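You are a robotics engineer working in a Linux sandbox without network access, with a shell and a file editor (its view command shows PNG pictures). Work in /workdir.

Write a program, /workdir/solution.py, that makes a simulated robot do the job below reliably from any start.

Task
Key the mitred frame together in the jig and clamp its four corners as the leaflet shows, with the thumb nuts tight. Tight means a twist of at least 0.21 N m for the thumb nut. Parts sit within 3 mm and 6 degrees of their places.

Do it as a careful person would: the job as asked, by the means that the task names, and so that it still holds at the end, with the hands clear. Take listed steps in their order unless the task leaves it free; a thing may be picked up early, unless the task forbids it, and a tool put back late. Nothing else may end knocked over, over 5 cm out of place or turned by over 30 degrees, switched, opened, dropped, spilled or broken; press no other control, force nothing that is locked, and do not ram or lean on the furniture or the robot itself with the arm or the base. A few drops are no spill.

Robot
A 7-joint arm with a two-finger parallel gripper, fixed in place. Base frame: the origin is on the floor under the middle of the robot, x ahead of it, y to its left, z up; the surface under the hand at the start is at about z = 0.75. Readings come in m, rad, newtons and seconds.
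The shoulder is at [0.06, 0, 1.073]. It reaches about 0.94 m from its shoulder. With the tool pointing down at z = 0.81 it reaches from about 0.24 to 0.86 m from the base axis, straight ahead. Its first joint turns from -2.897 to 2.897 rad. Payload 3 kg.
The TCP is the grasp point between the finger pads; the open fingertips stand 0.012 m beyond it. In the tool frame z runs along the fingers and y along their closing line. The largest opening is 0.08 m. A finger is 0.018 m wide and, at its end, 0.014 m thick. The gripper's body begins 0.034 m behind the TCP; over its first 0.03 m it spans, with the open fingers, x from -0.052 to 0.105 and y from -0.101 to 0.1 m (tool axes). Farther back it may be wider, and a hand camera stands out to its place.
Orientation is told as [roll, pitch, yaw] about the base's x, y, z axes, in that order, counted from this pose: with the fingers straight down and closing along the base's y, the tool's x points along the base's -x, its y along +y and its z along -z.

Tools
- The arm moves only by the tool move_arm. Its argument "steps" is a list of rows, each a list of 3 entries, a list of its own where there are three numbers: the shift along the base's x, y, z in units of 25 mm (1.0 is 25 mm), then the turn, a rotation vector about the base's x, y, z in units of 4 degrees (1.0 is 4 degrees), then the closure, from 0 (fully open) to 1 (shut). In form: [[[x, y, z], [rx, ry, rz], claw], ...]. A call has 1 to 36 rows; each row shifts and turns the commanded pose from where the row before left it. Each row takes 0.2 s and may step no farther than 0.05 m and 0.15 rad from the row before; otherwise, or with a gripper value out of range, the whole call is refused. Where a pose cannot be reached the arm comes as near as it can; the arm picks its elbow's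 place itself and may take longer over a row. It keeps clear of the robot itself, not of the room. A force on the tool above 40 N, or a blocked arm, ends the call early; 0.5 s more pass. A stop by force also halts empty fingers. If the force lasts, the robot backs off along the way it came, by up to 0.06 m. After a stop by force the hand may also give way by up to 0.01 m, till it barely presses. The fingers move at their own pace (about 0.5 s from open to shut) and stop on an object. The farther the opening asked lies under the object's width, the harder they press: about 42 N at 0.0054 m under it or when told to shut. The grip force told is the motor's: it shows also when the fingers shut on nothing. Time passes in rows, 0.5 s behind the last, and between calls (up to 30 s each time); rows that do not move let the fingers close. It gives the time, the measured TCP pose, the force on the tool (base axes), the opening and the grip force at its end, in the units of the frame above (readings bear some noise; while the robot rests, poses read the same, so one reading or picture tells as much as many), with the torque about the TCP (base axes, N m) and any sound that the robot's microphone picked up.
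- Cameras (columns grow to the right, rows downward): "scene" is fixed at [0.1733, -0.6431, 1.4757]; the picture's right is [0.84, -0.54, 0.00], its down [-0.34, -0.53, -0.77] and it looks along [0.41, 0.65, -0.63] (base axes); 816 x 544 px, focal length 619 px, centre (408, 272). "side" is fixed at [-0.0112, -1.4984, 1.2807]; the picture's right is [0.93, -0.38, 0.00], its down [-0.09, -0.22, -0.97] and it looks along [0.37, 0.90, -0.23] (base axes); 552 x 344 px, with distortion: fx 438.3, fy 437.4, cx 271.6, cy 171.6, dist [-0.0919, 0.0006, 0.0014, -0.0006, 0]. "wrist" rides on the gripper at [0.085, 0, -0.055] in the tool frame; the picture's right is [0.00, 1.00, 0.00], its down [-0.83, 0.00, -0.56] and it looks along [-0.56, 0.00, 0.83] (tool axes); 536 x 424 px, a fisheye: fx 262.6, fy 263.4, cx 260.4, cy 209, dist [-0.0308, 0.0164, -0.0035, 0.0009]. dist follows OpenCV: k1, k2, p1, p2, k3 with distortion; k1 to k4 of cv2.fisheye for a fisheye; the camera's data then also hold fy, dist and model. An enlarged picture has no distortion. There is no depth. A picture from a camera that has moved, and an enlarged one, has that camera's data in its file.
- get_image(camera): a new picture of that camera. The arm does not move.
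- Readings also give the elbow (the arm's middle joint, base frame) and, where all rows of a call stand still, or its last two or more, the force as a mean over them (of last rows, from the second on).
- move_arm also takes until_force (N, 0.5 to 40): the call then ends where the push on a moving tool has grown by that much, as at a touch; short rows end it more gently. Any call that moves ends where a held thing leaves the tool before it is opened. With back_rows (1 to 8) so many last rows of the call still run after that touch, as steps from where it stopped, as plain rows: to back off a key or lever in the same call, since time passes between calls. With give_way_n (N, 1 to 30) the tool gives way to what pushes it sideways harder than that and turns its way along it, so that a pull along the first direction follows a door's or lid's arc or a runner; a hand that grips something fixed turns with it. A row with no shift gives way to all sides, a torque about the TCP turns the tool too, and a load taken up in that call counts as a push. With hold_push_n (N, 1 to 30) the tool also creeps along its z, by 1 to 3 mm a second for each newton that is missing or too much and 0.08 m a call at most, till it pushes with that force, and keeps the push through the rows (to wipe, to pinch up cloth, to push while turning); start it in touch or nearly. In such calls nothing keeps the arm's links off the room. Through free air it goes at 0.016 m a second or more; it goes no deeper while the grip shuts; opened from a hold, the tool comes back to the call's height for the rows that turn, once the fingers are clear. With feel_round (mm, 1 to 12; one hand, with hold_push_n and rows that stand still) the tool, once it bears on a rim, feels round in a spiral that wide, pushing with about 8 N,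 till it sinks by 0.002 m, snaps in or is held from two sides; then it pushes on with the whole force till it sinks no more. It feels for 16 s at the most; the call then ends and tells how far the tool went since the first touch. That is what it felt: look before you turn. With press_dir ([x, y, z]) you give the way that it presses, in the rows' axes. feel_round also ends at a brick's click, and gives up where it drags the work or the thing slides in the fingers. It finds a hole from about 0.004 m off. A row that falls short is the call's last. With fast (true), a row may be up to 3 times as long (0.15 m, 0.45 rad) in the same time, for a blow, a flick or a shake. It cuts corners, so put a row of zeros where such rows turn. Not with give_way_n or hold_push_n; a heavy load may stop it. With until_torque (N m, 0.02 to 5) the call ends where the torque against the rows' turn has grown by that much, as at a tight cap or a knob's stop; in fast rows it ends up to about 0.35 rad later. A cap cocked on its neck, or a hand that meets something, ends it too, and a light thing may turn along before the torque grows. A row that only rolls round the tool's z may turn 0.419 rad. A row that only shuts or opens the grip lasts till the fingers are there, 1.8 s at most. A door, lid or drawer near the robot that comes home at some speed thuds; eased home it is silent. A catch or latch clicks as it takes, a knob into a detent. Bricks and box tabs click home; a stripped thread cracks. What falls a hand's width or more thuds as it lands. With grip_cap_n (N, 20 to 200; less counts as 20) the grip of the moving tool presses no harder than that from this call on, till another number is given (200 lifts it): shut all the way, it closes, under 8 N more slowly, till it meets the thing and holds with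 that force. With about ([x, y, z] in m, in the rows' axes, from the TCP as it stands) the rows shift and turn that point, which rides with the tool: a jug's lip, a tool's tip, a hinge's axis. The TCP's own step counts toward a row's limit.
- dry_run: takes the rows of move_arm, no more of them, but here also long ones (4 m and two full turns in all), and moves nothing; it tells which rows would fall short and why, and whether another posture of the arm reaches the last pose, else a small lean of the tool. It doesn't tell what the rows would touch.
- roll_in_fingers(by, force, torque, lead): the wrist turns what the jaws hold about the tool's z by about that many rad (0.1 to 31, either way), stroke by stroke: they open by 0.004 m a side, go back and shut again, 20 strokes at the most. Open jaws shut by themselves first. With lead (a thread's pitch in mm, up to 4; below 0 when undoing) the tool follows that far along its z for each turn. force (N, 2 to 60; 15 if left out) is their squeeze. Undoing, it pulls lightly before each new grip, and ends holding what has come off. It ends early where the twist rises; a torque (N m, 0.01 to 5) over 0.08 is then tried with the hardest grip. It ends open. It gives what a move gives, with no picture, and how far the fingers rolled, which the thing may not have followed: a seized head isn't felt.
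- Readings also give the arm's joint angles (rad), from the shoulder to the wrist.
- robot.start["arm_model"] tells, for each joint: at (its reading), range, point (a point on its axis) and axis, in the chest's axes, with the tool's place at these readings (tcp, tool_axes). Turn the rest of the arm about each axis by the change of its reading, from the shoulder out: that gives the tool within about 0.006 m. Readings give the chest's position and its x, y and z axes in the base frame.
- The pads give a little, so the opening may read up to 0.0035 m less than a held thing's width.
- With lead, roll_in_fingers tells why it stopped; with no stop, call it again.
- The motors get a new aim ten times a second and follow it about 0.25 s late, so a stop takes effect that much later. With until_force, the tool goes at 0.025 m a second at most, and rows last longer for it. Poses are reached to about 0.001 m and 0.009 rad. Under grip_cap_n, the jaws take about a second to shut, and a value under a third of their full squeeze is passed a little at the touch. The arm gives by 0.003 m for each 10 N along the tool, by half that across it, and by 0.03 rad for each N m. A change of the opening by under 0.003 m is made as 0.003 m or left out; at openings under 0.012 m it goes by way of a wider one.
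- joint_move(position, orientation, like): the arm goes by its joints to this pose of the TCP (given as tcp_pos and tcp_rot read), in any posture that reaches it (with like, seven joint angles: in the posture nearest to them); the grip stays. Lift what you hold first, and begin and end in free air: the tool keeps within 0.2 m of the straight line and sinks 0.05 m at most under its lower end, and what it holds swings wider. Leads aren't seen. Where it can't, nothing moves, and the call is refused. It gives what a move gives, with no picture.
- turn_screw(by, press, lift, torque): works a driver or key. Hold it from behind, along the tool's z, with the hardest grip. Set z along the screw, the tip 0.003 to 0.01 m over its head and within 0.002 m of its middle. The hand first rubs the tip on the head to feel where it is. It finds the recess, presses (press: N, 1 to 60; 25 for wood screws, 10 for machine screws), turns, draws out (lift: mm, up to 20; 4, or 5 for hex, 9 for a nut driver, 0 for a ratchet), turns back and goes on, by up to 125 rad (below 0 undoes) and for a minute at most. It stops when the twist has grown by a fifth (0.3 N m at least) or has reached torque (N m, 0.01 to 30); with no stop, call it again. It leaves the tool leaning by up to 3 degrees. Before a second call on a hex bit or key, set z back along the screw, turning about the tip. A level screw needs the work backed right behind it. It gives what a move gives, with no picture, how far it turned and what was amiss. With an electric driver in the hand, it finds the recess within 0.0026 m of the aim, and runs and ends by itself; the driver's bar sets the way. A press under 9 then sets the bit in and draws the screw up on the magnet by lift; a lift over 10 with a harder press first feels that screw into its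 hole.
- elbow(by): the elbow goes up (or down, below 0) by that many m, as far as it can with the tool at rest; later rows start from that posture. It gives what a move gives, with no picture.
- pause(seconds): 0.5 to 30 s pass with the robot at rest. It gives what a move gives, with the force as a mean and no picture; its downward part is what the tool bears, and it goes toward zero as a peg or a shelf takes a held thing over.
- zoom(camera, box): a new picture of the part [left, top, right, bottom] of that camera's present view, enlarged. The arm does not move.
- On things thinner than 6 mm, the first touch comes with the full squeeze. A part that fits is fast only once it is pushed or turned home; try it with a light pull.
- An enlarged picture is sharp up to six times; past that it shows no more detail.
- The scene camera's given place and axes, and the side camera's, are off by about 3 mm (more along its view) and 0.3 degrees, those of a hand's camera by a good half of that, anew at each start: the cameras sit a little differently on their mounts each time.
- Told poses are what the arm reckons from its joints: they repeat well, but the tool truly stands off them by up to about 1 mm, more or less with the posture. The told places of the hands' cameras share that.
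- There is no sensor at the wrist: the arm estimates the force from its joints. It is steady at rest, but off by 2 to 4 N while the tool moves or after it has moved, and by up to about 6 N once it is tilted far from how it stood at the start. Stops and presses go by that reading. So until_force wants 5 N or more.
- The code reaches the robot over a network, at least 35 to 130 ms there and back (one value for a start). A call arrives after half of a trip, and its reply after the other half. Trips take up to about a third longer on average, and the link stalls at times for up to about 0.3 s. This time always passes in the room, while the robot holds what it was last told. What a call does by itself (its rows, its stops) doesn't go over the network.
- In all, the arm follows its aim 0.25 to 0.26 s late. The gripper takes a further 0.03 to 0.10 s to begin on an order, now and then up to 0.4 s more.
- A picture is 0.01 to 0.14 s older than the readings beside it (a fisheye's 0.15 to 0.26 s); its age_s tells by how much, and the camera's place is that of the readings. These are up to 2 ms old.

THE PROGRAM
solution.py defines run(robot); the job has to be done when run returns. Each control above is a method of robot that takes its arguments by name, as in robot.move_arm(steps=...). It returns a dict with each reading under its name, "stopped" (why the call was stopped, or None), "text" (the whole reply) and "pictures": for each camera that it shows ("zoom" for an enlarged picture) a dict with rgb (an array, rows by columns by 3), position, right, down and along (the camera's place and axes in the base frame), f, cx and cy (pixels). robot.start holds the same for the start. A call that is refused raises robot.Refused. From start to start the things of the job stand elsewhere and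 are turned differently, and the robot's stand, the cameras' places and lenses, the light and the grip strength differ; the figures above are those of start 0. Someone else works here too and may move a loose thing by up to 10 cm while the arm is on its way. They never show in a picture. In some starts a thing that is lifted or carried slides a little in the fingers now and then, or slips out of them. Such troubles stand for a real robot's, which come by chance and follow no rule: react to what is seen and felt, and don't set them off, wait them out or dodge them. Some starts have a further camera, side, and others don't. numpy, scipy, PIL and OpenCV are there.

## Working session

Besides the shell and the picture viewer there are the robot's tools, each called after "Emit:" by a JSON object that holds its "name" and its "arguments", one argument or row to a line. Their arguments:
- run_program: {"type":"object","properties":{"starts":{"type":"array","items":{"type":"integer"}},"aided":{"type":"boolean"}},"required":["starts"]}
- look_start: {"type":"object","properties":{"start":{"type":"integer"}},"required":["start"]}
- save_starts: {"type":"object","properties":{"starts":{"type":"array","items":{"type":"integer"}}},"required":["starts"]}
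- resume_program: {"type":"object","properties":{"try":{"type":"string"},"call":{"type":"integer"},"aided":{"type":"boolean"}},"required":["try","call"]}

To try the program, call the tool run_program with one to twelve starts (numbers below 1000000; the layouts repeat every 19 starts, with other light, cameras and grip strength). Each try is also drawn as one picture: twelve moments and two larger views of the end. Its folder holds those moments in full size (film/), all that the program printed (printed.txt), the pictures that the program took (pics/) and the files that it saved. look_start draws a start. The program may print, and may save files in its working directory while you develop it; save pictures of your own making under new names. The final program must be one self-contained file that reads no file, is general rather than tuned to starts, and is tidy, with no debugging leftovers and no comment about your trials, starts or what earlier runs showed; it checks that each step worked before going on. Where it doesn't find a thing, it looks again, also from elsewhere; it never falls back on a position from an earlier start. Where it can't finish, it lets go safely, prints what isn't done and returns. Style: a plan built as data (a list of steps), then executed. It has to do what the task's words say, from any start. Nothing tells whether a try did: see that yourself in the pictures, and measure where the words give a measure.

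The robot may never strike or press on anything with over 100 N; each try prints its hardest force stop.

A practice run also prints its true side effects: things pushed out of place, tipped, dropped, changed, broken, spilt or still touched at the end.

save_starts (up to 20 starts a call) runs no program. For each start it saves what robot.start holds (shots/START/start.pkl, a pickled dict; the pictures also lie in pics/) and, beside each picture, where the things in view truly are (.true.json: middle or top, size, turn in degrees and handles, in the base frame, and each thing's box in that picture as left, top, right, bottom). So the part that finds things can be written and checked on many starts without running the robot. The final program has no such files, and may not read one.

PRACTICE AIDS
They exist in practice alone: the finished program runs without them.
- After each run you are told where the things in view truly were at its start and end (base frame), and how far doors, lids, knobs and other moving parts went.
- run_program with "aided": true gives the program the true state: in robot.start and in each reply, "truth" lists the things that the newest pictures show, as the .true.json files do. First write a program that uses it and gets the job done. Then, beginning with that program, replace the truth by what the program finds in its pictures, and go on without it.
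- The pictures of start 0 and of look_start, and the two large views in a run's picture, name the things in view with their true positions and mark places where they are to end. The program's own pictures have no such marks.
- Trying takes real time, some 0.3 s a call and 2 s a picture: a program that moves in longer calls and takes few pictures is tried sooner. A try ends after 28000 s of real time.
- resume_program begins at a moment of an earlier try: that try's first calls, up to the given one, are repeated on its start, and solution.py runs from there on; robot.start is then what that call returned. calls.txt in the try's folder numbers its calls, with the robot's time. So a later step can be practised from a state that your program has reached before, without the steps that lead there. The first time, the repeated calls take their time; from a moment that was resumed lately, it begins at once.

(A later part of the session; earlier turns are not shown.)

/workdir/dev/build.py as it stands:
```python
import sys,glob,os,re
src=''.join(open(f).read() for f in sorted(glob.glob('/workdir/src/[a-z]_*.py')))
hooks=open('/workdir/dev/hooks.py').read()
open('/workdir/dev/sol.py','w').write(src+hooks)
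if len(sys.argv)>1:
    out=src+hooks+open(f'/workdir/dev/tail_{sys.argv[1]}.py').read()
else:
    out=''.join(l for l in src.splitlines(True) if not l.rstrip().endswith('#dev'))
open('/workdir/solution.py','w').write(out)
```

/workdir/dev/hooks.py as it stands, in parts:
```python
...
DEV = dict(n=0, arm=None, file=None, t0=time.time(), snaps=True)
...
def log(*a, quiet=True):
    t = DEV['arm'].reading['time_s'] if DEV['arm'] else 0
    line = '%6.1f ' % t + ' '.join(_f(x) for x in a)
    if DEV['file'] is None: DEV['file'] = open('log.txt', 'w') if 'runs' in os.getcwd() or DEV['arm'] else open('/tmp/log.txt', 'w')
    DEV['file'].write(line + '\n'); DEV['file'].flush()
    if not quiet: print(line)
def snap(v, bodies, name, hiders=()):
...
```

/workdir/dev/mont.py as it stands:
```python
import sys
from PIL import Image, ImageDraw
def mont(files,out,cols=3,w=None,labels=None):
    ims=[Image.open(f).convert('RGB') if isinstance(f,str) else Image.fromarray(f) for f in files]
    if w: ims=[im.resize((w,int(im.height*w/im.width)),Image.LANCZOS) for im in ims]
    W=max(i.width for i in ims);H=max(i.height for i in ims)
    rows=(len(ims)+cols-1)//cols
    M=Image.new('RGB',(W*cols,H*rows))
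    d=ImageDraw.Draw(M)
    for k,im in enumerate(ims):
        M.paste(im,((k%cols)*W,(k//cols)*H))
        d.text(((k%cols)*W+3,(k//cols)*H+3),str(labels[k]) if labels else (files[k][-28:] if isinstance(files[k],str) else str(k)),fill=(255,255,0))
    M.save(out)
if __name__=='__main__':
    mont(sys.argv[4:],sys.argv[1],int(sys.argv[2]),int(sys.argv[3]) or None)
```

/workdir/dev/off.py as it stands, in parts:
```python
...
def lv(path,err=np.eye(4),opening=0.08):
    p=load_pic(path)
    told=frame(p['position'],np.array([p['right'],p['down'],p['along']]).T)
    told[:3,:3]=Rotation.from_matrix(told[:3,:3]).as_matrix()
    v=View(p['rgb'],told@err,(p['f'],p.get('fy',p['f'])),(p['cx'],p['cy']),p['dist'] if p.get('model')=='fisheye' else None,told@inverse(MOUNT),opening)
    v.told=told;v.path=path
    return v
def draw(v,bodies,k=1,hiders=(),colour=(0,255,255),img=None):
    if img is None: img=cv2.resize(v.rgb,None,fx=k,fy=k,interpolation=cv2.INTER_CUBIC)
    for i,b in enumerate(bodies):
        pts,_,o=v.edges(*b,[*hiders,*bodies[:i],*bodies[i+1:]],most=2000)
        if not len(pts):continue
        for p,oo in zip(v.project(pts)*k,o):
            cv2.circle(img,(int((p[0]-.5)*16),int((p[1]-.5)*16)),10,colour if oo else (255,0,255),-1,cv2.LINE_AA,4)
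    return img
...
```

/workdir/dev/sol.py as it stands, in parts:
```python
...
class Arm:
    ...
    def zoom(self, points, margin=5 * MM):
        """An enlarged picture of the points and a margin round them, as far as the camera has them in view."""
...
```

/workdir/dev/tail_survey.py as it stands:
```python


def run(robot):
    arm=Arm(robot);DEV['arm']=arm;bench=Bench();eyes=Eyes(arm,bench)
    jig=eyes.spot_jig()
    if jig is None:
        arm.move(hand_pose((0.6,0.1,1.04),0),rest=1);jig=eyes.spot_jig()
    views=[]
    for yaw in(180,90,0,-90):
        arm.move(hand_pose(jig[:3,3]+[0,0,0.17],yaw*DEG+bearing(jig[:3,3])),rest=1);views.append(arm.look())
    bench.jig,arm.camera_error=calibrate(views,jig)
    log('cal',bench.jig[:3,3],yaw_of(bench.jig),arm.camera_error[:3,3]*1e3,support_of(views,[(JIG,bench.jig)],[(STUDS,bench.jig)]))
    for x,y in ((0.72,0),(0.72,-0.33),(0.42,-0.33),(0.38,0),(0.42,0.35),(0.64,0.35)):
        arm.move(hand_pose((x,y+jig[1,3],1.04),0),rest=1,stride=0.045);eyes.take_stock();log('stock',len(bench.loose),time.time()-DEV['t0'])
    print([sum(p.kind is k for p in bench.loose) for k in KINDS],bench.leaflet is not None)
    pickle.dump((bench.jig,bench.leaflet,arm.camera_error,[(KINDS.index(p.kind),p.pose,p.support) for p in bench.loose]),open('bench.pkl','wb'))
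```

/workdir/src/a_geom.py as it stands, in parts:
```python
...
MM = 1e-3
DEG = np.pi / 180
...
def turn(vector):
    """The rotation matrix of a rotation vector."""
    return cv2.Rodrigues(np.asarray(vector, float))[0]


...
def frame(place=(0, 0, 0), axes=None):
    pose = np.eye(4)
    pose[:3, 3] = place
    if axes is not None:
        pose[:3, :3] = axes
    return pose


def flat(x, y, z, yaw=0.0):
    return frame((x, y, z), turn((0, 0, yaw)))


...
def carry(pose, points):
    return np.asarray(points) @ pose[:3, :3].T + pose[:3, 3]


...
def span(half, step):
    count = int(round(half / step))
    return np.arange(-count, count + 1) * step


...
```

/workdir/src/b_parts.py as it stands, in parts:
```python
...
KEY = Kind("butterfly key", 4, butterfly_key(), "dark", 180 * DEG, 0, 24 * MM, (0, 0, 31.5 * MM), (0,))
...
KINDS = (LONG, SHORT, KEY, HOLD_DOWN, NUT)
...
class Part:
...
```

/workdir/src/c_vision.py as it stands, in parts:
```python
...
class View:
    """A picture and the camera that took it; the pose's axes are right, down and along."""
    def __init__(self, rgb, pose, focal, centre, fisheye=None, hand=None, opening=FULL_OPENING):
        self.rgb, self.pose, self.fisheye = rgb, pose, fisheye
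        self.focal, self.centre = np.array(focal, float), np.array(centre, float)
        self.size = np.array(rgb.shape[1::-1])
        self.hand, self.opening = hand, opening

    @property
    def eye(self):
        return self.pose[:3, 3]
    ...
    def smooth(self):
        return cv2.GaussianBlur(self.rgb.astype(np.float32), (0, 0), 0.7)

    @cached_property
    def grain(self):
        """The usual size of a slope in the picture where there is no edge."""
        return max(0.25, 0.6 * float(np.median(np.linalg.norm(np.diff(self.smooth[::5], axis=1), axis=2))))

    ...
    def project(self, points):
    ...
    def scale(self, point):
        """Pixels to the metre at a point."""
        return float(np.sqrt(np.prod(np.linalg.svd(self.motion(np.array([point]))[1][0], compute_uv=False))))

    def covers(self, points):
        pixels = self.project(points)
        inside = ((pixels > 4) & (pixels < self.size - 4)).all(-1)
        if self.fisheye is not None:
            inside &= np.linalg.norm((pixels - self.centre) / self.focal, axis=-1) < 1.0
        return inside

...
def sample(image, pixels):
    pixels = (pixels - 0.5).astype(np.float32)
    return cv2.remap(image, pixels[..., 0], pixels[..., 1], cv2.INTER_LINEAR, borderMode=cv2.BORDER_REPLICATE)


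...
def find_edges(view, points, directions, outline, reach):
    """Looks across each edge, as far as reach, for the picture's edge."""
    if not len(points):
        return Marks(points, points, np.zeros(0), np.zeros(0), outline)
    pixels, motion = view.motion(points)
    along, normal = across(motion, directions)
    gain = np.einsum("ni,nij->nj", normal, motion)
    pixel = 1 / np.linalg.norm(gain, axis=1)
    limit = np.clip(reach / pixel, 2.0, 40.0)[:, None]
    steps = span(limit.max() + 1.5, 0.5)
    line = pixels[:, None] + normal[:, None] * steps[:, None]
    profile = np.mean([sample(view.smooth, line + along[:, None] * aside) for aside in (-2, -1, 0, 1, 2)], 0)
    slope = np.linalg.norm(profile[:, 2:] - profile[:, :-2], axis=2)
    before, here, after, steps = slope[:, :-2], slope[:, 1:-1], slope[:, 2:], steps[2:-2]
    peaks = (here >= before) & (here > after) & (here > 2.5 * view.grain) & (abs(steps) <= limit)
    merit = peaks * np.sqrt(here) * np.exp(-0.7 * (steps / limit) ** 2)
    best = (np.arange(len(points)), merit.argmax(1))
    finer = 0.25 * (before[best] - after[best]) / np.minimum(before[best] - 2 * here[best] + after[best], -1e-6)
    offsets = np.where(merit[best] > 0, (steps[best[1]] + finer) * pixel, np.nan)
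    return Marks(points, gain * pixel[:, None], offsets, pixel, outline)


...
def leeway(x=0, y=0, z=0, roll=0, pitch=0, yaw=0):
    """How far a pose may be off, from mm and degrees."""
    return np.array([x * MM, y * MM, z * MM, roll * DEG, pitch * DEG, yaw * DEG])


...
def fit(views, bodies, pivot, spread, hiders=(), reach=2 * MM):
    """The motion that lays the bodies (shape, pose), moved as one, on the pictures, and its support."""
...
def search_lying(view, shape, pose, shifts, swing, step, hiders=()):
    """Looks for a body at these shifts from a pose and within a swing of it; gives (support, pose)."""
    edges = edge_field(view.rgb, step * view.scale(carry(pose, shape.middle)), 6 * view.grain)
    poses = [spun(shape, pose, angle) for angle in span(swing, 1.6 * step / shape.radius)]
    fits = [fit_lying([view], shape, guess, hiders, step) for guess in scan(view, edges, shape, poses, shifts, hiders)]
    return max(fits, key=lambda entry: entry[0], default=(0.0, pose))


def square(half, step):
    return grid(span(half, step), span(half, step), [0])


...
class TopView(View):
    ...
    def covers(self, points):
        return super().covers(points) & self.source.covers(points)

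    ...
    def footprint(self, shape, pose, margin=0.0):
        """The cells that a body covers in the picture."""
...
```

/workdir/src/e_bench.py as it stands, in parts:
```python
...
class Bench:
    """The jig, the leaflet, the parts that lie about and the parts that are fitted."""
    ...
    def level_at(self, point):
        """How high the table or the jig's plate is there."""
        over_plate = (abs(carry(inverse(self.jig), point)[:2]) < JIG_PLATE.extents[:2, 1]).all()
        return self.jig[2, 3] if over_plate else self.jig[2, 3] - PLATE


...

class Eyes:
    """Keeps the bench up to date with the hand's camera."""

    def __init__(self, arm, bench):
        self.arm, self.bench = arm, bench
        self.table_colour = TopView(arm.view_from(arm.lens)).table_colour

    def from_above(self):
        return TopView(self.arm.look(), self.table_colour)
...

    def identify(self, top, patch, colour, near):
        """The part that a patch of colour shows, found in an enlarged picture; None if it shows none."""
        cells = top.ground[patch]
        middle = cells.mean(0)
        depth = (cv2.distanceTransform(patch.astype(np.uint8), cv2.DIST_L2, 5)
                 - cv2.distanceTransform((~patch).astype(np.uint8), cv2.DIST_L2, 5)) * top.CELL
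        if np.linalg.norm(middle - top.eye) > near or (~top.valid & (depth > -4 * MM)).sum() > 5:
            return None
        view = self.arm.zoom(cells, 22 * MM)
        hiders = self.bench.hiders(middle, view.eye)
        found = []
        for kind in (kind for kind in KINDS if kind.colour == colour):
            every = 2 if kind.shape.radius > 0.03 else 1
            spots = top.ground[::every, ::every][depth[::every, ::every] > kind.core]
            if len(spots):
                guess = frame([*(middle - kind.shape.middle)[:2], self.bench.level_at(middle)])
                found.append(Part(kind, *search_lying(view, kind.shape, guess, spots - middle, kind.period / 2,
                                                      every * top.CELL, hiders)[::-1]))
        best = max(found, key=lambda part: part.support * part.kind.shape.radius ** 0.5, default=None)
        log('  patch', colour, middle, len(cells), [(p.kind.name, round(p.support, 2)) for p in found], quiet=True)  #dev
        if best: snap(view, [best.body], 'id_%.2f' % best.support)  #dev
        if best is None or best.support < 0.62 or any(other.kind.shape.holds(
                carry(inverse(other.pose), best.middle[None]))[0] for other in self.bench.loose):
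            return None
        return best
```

Emit:
{"name": "run_program", "arguments": {
  "starts": [9]
}}

```text
start 9: the program ran to its end; ended at 46 s after 47 calls; force stops 0; side effects: none; picture: runs/008_start9/film.png
truly, at the start (base frame, m): long mitred moulding middle [0.58, 0.224, 0.759], turned -162.0 degrees; short mitred moulding middle [0.63, 0.541, 0.759], turned 149.0 degrees; long mitred moulding middle [0.512, 0.351, 0.759], turned -174.0 degrees; short mitred moulding middle [0.78, 0.354, 0.759], turned 154.0 degrees; butterfly key middle [0.829, -0.181, 0.764], turned 162.0 degrees; corner hold-down middle [0.606, -0.489, 0.765], turned -159.0 degrees; butterfly key middle [0.438, -0.209, 0.764], turned 73.0 degrees; corner hold-down middle [0.777, -0.469, 0.765], turned -4.0 degrees; butterfly key middle [0.805, -0.261, 0.764], turned 173.0 degrees; corner hold-down middle [0.415, -0.308, 0.765], turned 84.0 degrees; butterfly key middle [0.828, -0.222, 0.764], turned -1.0 degrees; corner hold-down middle [0.825, -0.382, 0.765], turned 127.0 degrees; thumb nut middle [0.544, -0.249, 0.759], turned -104.0 degrees; thumb nut middle [0.375, -0.101, 0.759], turned -140.0 degrees; thumb nut middle [0.602, -0.235, 0.759], turned 146.0 degrees; thumb nut middle [0.689, -0.359, 0.759], turned -3.0 degrees
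truly, at the end (base frame, m): long mitred moulding middle [0.58, 0.224, 0.759], turned -162.0 degrees; short mitred moulding middle [0.63, 0.541, 0.759], turned 149.0 degrees; long mitred moulding middle [0.512, 0.351, 0.759], turned -174.0 degrees; short mitred moulding middle [0.78, 0.354, 0.759], turned 154.0 degrees; butterfly key middle [0.829, -0.181, 0.764], turned 162.0 degrees; corner hold-down middle [0.606, -0.489, 0.765], turned -159.0 degrees; butterfly key middle [0.438, -0.209, 0.764], turned 73.0 degrees; corner hold-down middle [0.777, -0.469, 0.765], turned -4.0 degrees; butterfly key middle [0.805, -0.261, 0.764], turned 173.0 degrees; corner hold-down middle [0.415, -0.308, 0.765], turned 84.0 degrees; butterfly key middle [0.828, -0.222, 0.764], turned -1.0 degrees; corner hold-down middle [0.825, -0.382, 0.765], turned 127.0 degrees; thumb nut middle [0.544, -0.249, 0.759], turned -104.0 degrees; thumb nut middle [0.375, -0.101, 0.759], turned -140.0 degrees; thumb nut middle [0.602, -0.235, 0.759], turned 146.0 degrees; thumb nut middle [0.689, -0.359, 0.759], turned -3.0 degrees
[2, 2, 5, 4, 4] True
```

```bash
cd /workdir/runs/008_start9; cat log.txt | cut -c1-150; python3 ../../dev/mont.py ../../viz/a.png 7 270 snaps/*
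```

```text
   0.0 jig 0.978 [0.6649,0.001,0.768] 0.000
  19.8 cal [0.6652,0.0018,0.768] 0.002 [-0.5296,-0.9806,-0.1416] 0.917
  24.0   patch dark [0.6918,-0.3477,0.765] 366 [('butterfly key', (0.45)), ('thumb nut', (0.92))]
  24.0   patch dark [0.8058,-0.2565,0.765] 265 [('butterfly key', (0.63)), ('thumb nut', (0.5))]
  24.0   patch dark [0.6106,-0.2232,0.765] 228 [('butterfly key', (0.47)), ('thumb nut', (0.94))]
  24.0   patch dark [0.8263,-0.1707,0.765] 183 [('butterfly key', (0.76)), ('thumb nut', (0.57))]
  24.0   patch dark [0.8265,-0.2156,0.765] 183 [('butterfly key', (0.71)), ('thumb nut', (0.5))]
  24.0   patch dark [0.6796,0.2481,0.765] 115 [('butterfly key', (0.42)), ('thumb nut', (0.4))]
  24.0   patch dark [0.5713,0.2515,0.765] 75 [('butterfly key', (0.29)), ('thumb nut', (0.3))]
  24.0 stock 5 15.738
  29.1   still thumb nut 0.897 0.781
  29.1   still butterfly key 0.956 0.780
  29.1   still thumb nut 0.848 0.937
  29.1   still butterfly key 0.890 1.048
  29.1   still butterfly key 0.890 0.557
  29.1   patch red [0.7774,-0.4683,0.765] 919 [('hold-down', (0.99))]
  29.1   patch red [0.8306,-0.3832,0.765] 887 [('hold-down', (0.94))]
  29.1   patch red [0.6082,-0.4881,0.765] 844 [('hold-down', (0.98))]
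  29.1   patch dark [0.6476,-0.4689,0.765] 83 [('butterfly key', (0.75)), ('thumb nut', (0.49))]
  29.1   patch dark [0.7695,-0.1827,0.765] 43 [('butterfly key', (0.39)), ('thumb nut', (0.34))]
  29.1 stock 9 20.708
  33.4   still thumb nut 1.000 0.767
  33.4   still thumb nut 0.964 0.595
  33.4   still hold-down 0.904 0.207
  33.4   patch red [0.4175,-0.3074,0.765] 750 [('hold-down', (0.99))]
  33.4   patch dark [0.3775,-0.1042,0.765] 288 [('butterfly key', (0.49)), ('thumb nut', (0.91))]
  33.4   patch dark [0.4398,-0.2097,0.765] 179 [('butterfly key', (0.79)), ('thumb nut', (0.58))]
  33.4   patch dark [0.5384,-0.2492,0.765] 171 [('butterfly key', (0.45)), ('thumb nut', (0.97))]
  33.4   patch dark [0.5874,-0.4532,0.765] 37 [('butterfly key', (0.39)), ('thumb nut', (0.35))]
  33.4 stock 13 25.418
  37.2   still hold-down 0.874 0.592
  37.2   still thumb nut 0.860 0.515
  37.2   still butterfly key 0.956 0.293
  37.2   still thumb nut 0.982 0.593
  37.2   patch dark [0.5047,0.1724,0.765] 85 [('butterfly key', (0.49)), ('thumb nut', (0.39))]
  37.2 stock 13 27.452
  40.1   patch orange [0.5763,0.2299,0.765] 2272 [('long moulding', (0.84)), ('short moulding', (0.85))]
  40.1   patch orange [0.6223,0.5455,0.765] 2049 [('long moulding', (0.43)), ('short moulding', (0.65))]
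  40.1   patch orange [0.5137,0.3556,0.765] 1900 [('long moulding', (0.94)), ('short moulding', (0.83))]
  40.1   patch dark [0.5801,0.1891,0.765] 372 [('butterfly key', (0.39)), ('thumb nut', (0.39))]
  40.1   patch dark [0.5727,0.3875,0.765] 107 [('butterfly key', (0.5)), ('thumb nut', (0.32))]
  40.1 stock 16 34.164
  44.9   still long moulding 0.913 0.964
  44.9   still short moulding 0.850 0.653
  44.9   patch orange [0.7786,0.3584,0.765] 1553 [('long moulding', (0.74)), ('short moulding', (0.85))]
  44.9   patch dark [0.7224,0.1874,0.765] 432 [('butterfly key', (0.41)), ('thumb nut', (0.41))]
  44.9   patch dark [0.5739,0.1869,0.765] 301 [('butterfly key', (0.42)), ('thumb nut', (0.32))]
  44.9 stock 17 37.903
```

View /workdir/viz/a.png

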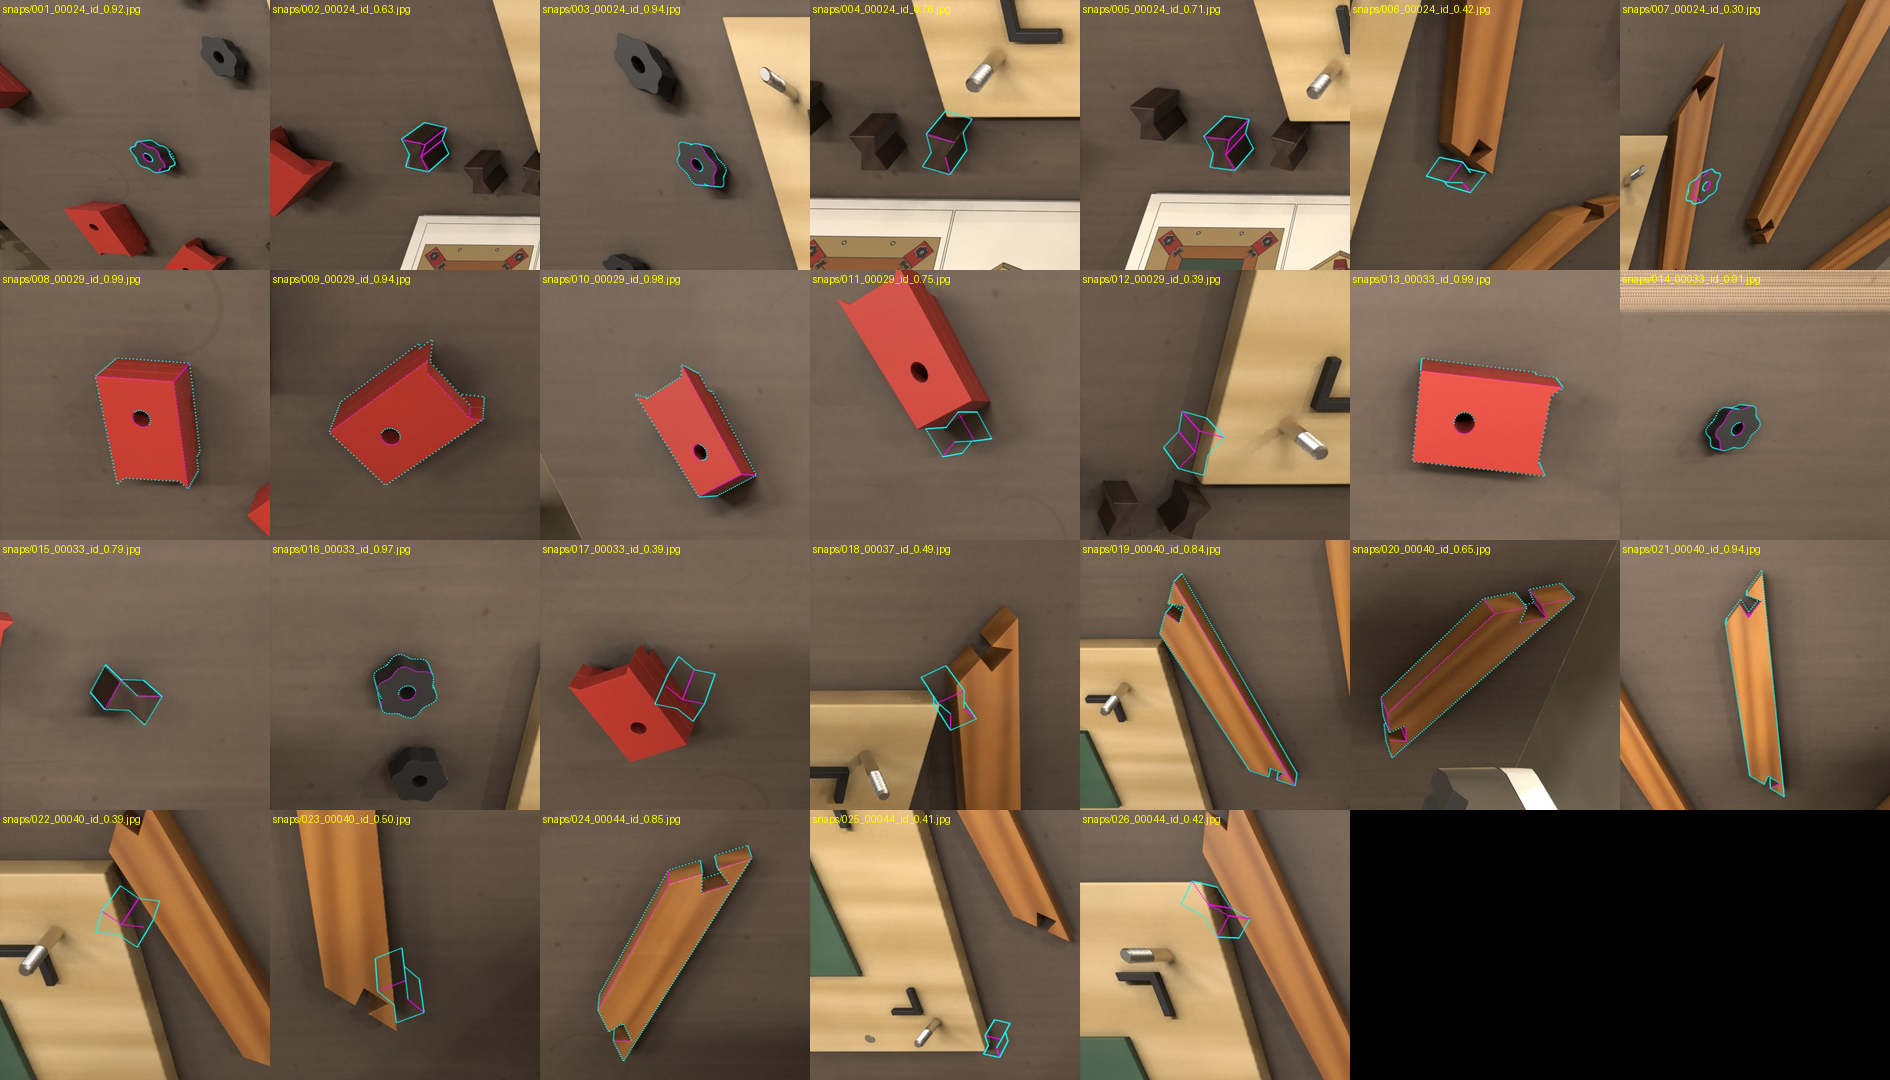

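```bash
cd /workdir; ls runs/005_start0/pics runs/004_start0/pics | grep png | tr '\n' ' '; cat > /tmp/t5.py <<'E'
from off import *
ims=[]
for f in ('002','004','005','015'):
    im=np.array(Image.open(glob.glob(f'/workdir/runs/008_start9/snaps/{f}*')[0]))
    m=(im[...,2]>200)&(im[...,0]<100);ys,xs=np.nonzero(m);cy,cx=int(ys.mean()),int(xs.mean())
    ims.append(cv2.resize((255*(im[cy-80:cy+80,cx-80:cx+80]/255.)**0.6).astype(np.uint8),None,fx=3,fy=3,interpolation=cv2.INTER_CUBIC))
mont(ims,'/workdir/viz/a.png',4)
E
dev/py /tmp/t5.py
```

```text
000_scene.png 000_side.png 000_wrist.png 002_wrist.png 003_zoom.png 004_zoom.png 007_wrist.png 008_zoom.png 010_wrist.png 011_zoom.png 016_wrist.png 017_zoom.png 019_zoom.png 021_wrist.png 022_zoom.png 023_zoom.png 026_wrist.png 027_zoom.png 029_wrist.png 030_zoom.png 033_wrist.png 034_zoom.png 036_wrist.png 037_zoom.png 040_wrist.png 041_zoom.png 043_wrist.png 044_zoom.png 047_wrist.png 048_zoom.png 050_wrist.png 051_zoom.png 000_scene.png 000_side.png 000_wrist.png 002_wrist.png 004_wrist.png 006_wrist.png 009_wrist.png 011_wrist.png 013_wrist.png 015_wrist.png 017_wrist.png 019_wrist.png 022_wrist.png 024_wrist.png 026_wrist.png 028_wrist.png 030_wrist.png 032_wrist.png 035_wrist.png 037_wrist.png 039_wrist.png 041_wrist.png 043_wrist.png 045_wrist.png 048_wrist.png 050_wrist.png 052_wrist.png 054_wrist.png 056_wrist.png 058_wrist.png 061_wrist.png 063_wrist.png 065_wrist.png 067_wrist.png 068_zoom.png 069_zoom.png 072_wrist.png 073_zoom.png 074_zoom.png 076_wrist.png 077_zoom.png 080_wrist.png 081_zoom.png 083_wrist.png 084_zoom.png 085_zoom.png 096_wrist.png 097_zoom.png 099_wrist.png 100_zoom.png 102_wrist.png 104_zoom.png 106_wrist.png 107_zoom.png 110_wrist.png 111_zoom.png 113_wrist.png 114_zoom.png 117_wrist.png 118_zoom.png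 120_wrist.png 121_zoom.png 
```

View /workdir/viz/a.png

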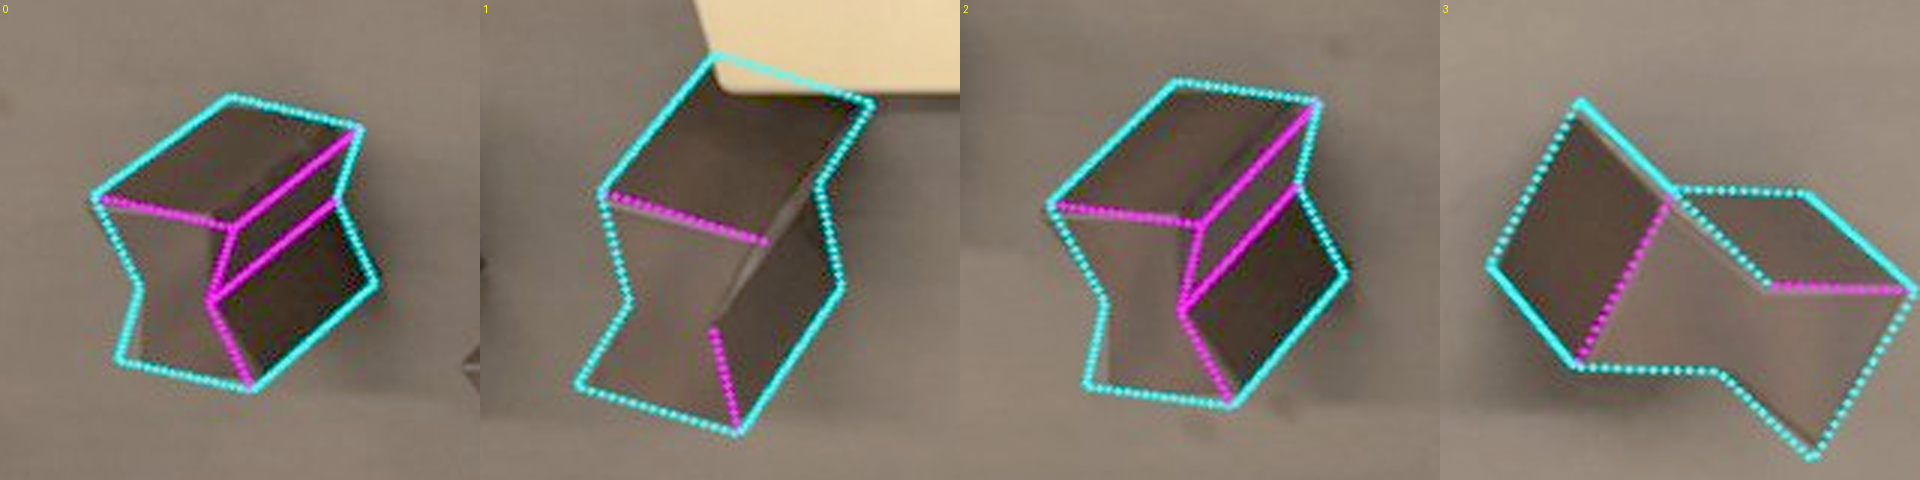

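```bash
cd /workdir; cat > /tmp/t6.py <<'E'
from off import *
err=frame(np.array([1.1,0.9,1.9])*MM,turn(np.array([7.5,2.2,-2.7])*1e-3))
ims=[]
for f in sorted(glob.glob('/workdir/runs/00[45]_start0/pics/*zoom.png')):
    v=lv(f,err)
    for (x,y,a) in ((0.785,-0.172,-18),(0.694,-0.059,-19),(0.617,-0.291,16),(0.566,-0.36,-126)):
        p=flat(x,y,0.75,a*DEG)
        if v.covers(carry(p,KEY.shape.corners)).mean()>0.8 and v.scale(p[:3,3])>4000:
            sup,p=search_lying(v,KEY.shape,p,square(5*MM,0.7*MM),5*DEG,0.7*MM)
            m,sup=fit([v],[(KEY.shape,p)],p,leeway(2,2,2,0,0,3));p=m@p
            print(f,sup,v.scale(p[:3,3]),p[:3,3])
            v.rgb=(255*(v.rgb/255.)**0.6).astype(np.uint8)
            c=v.project(carry(p,KEY.shape.middle));h=int(v.scale(p[:3,3])*0.024);k=600/(2*h)
            im=draw(v,[(KEY.shape,p)],k)
            im=np.pad(im,((300,300),(300,300),(0,0)));c=(c*k).astype(int)
            ims.append(im[c[1]:c[1]+600,c[0]:c[0]+600])
mont(ims[:6],'/workdir/viz/a.png',3)
E
dev/py /tmp/t6.py
```

```text
/workdir/runs/004_start0/pics/041_zoom.png 0.9926470588235294 6426.149474607305 [ 0.616 -0.293  0.748]
/workdir/runs/004_start0/pics/044_zoom.png 0.782608695652174 6381.882064790362 [ 0.619 -0.291  0.747]
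```

View /workdir/viz/a.png

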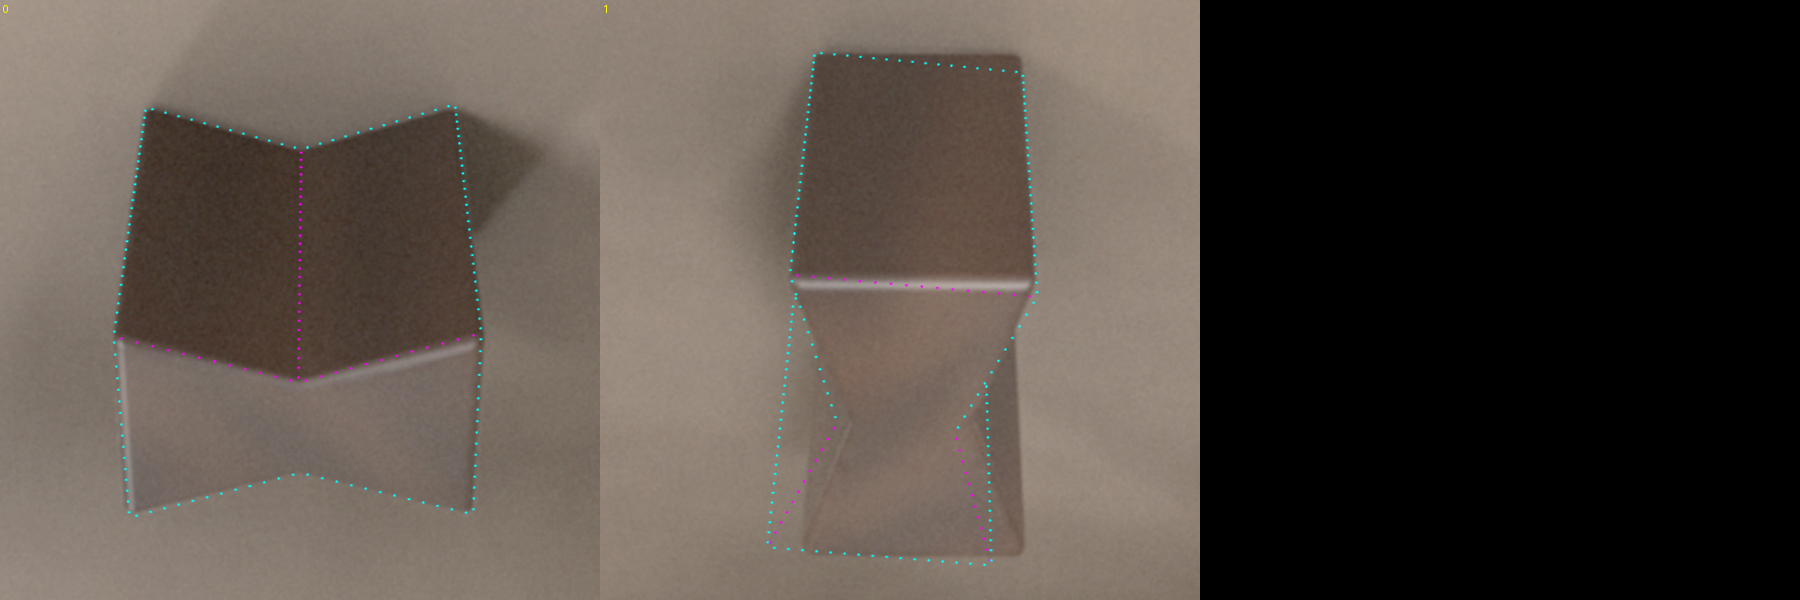

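```bash
cd /workdir; cat > /tmp/t7.py <<'E'
from off import *
rng=np.random.default_rng(0)
for f in ['004_start0/pics/044_zoom.png','004_start0/pics/043_wrist.png','007_start5/pics/004_wrist.png','007_start9/pics/004_wrist.png','007_start18/pics/004_wrist.png']+[sorted(glob.glob(f'/workdir/runs/007_start{s}/pics/*zoom.png'))[5][14:] for s in (2,4,5,9,17,18)]+[sorted(glob.glob('/workdir/runs/008_start9/pics/*zoom.png'))[k][14:] for k in (1,14)]:
    v=lv('/workdir/runs/'+f)
    px=rng.uniform(100,400,(300,2));a=rng.uniform(0,np.pi,300);al=np.c_[np.cos(a),np.sin(a)];n=al[:,::-1]*[1,-1]
    line=px[:,None]+n[:,None]*span(6,.5)[:,None]
    out=[]
    for asides in((-2,-1,0,1,2),(-4,-3,-2,-1,0,1,2,3,4)):
        prof=np.mean([sample(v.smooth,line+al[:,None]*s) for s in asides],0)
        sl=np.linalg.norm(prof[:,2:]-prof[:,:-2],axis=2)
        out.append(np.percentile(sl,[50,75,90]))
    print(f,'grain %.2f'%v.grain,*out,v.rgb[100:400,100:400].mean().round())
v=lv('/workdir/runs/004_start0/pics/044_zoom.png')
g=np.linalg.norm(np.dstack(np.gradient(v.smooth,axis=(0,1))),axis=2)
v2=lv(sorted(glob.glob('/workdir/runs/008_start9/pics/*zoom.png'))[1]);g2=np.linalg.norm(np.dstack(np.gradient(v2.smooth,axis=(0,1))),axis=2)
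v3=lv('/workdir/runs/007_start5/pics/004_wrist.png');g3=np.linalg.norm(np.dstack(np.gradient(v3.smooth,axis=(0,1))),axis=2)
mont([cv2.applyColorMap(np.clip(x*32,0,255).astype(np.uint8),cv2.COLORMAP_TURBO)[...,::-1].copy() for x in(g,g2,g3)],'/workdir/viz/a.png',3)
E
dev/py /tmp/t7.py
```

```text
004_start0/pics/044_zoom.png grain 0.62 [0.727 1.176 1.871] [0.611 1.01  1.675] 74.0
004_start0/pics/043_wrist.png grain 0.68 [0.909 1.759 3.789] [0.789 1.589 3.623] 64.0
007_start5/pics/004_wrist.png grain 1.12 [1.399 2.551 6.206] [1.2   2.372 6.522] 80.0
007_start9/pics/004_wrist.png grain 0.50 [ 1.21   3.592 10.543] [ 1.259  3.752 10.042] 97.0Traceback (most recent call last):
  File "/tmp/t7.py", line 4, in <module>
    v=lv('/workdir/runs/'+f)
  File "/workdir/dev/off.py", line 9, in lv
    p=load_pic(path)
  File "/workdir/dev/common.py", line 11, in load_pic
    p=json.load(open(path.replace('.png','.json')))
                ~~~~^^^^^^^^^^^^^^^^^^^^^^^^^^^^^^
FileNotFoundError: [Errno 2] No such file or directory: '/workdir/runs/007_start18/pics/004_wrist.json'
```

View /workdir/viz/a.png

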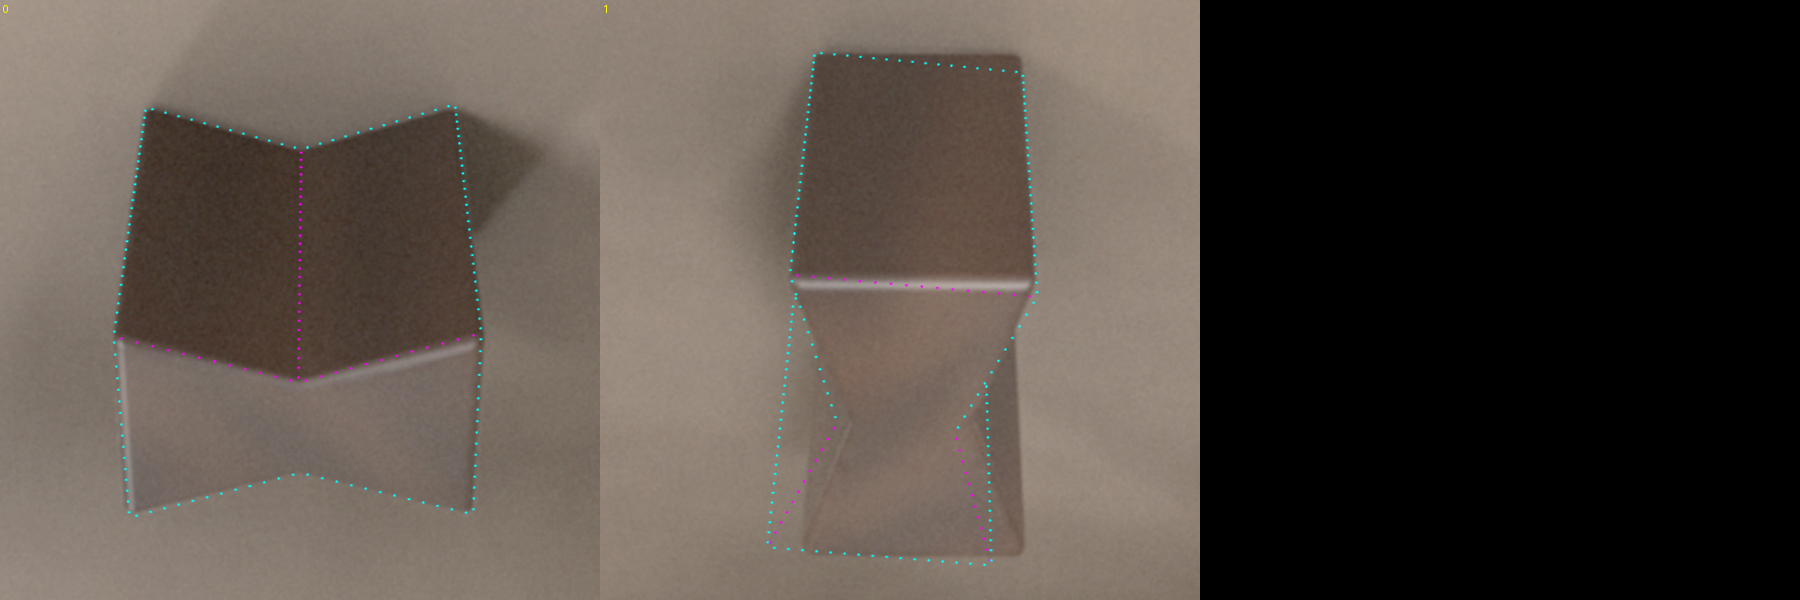

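```bash
cd /workdir; python3 - <<'E'
p='src/c_vision.py';s=open(p).read()
a=s.index('    steps = span(limit.max()');b=s.index('    best = (np.arange(len(points))')
s=s[:a]+'''    steps, asides = span(limit.max() + 4, 0.5), span(3, 1.5) * view.blur
    line = pixels[:, None] + normal[:, None] * steps[:, None]
    strips = np.array([sample(view.smooth, line + along[:, None] * aside) for aside in asides])
    profile, askew = strips.mean(0), np.linalg.norm(np.tensordot(asides / (asides @ asides), strips, 1), axis=2)
    slope = np.linalg.norm(profile[:, 2:] - profile[:, :-2], axis=2)
    before, here, after, steps = slope[:, 5:-7], slope[:, 6:-6], slope[:, 7:-5], steps[7:-7]
    clearness = here - np.minimum(slope[:, :-12], slope[:, 12:]) - 1.5 * askew[:, 7:-7]
    peaks = (here >= before) & (here > after) & (clearness > 1.6 * view.grain) & (abs(steps) <= limit)
    merit = peaks * np.sqrt(abs(clearness)) * np.exp(-0.7 * (steps / limit) ** 2)
'''+s[b:]
s=s.replace('''        return cv2.GaussianBlur(self.rgb.astype(np.float32), (0, 0), 0.7)
''','''        return cv2.GaussianBlur(self.rgb.astype(np.float32), (0, 0), self.blur)
''')
s=s.replace('''        self.hand, self.opening = hand, opening

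''','''        self.hand, self.opening = hand, opening
        self.blur = 1.0 if focal[0] > 500 else 0.7

''')
s=s.replace("return max(0.25, 0.6 * float(np.median(np.linalg.norm(np.diff(self.smooth[::5], axis=1), axis=2))))","return max(0.3, float(np.percentile(np.linalg.norm(np.diff(self.smooth[::5], axis=1), axis=2), 40)))")
open(p,'w').write(s)
p='src/e_bench.py';s=open(p).read()
a=s.index('    def identify(')
s=s[:a]+'''    def identify(self, top, patch, colour, near):
        """The part that a patch of colour shows, found in an enlarged picture; None if it shows none."""
        middle = top.ground[patch].mean(0)
        cut_off = cv2.dilate(patch.astype(np.uint8), np.ones((5, 5))) & ~top.valid
        if np.linalg.norm(middle - top.eye) > near or cut_off.sum() > 5:
            return None
        view = self.arm.zoom(top.ground[patch], 15 * MM)
        dump('id', top.source, top.table_colour, patch, colour, view, self.bench)  #dev
        return recognise(view, top, patch, colour, self.bench)
'''
a=s.index('class Eyes:')
s=s[:a]+'''def recognise(view, top, patch, colour, bench):
    """The part that best explains a patch of colour and an enlarged view of it, if one does."""
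    middle = top.ground[patch].mean(0)
    depth = (cv2.distanceTransform(patch.astype(np.uint8), cv2.DIST_L2, 5)
             - cv2.distanceTransform((~patch).astype(np.uint8), cv2.DIST_L2, 5)) * top.CELL
    hiders = bench.hiders(middle, view.eye)
    found = []
    for kind in (kind for kind in KINDS if kind.colour == colour):
        every = 2 if kind.shape.radius > 0.05 else 1
        spots = top.ground[::every, ::every][depth[::every, ::every] > kind.core]
        if len(spots):
            guess = frame([*(middle - kind.shape.middle)[:2], bench.level_at(middle)])
            support, pose = search_lying(view, kind.shape, guess, spots - middle, kind.period / 2,
                                         every * top.CELL, hiders)
            filled = top.colours[colour][top.footprint(kind.shape, pose)].mean()
            log('  patch', colour, middle, patch.sum(), kind.name, support, filled)  #dev
            DEV.setdefault('cands', []).append((kind, pose, support, filled))  #dev
            if support > 0.55 and filled > 0.35:
                found.append(Part(kind, pose, support))
    best = max(found, key=lambda part: part.support * part.kind.shape.radius ** 0.5, default=None)
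    if best: snap(view, [best.body], 'id_%.2f' % best.support, hiders)  #dev
    return best


'''+s[a:]
open(p,'w').write(s)
E
cat >> dev/hooks.py <<'E'
def _plain(a):
    if isinstance(a, View): return ('view', a.rgb, a.pose, a.focal, a.centre, a.fisheye, a.hand, a.opening)
    if isinstance(a, Bench): return ('bench', a.jig, a.leaflet, [(KINDS.index(p.kind), p.pose, p.support) for p in a.loose], [(s.name, p) for s, p in a.fitted.items()])
    if isinstance(a, list): return [_plain(x) for x in a]
    return a
def _back(a):
    if isinstance(a, tuple) and len(a) and isinstance(a[0], str):
        if a[0] == 'view': return View(*a[1:])
        b = Bench(); b.jig, b.leaflet = a[1:3]; b.loose = [Part(KINDS[k], p, s) for k, p, s in a[3]]
        b.fitted = {next(s for s in SLOTS if s.name == n): p for n, p in a[4]}
        return b
    if isinstance(a, list): return [_back(x) for x in a]
    return a
def dump(name, *a):
    if not DEV['arm'] or not DEV.get('dump'): return
    os.makedirs('dumps', exist_ok=True); DEV['d'] = DEV.get('d', 0) + 1
    pickle.dump([_plain(x) for x in a], open('dumps/%03d_%s.pkl' % (DEV['d'], name), 'wb'))
def undump(f): return [_back(x) for x in pickle.load(open(f, 'rb'))]
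E
sed -i "s/DEV\['arm'\]=arm;bench/DEV['arm']=arm;DEV['dump']=True;bench/" dev/tail_survey.py; python3 dev/build.py survey; df -h /workdir | tail -1; dev/py /tmp/t6.py
```

```text
/dev/vda        252G  1.6G   80G   2% /
/workdir/runs/004_start0/pics/041_zoom.png 0.9338235294117647 6428.860205953479 [ 0.616 -0.293  0.748]
/workdir/runs/004_start0/pics/044_zoom.png 0.9006211180124224 6431.450264955783 [ 0.618 -0.29   0.748]
```

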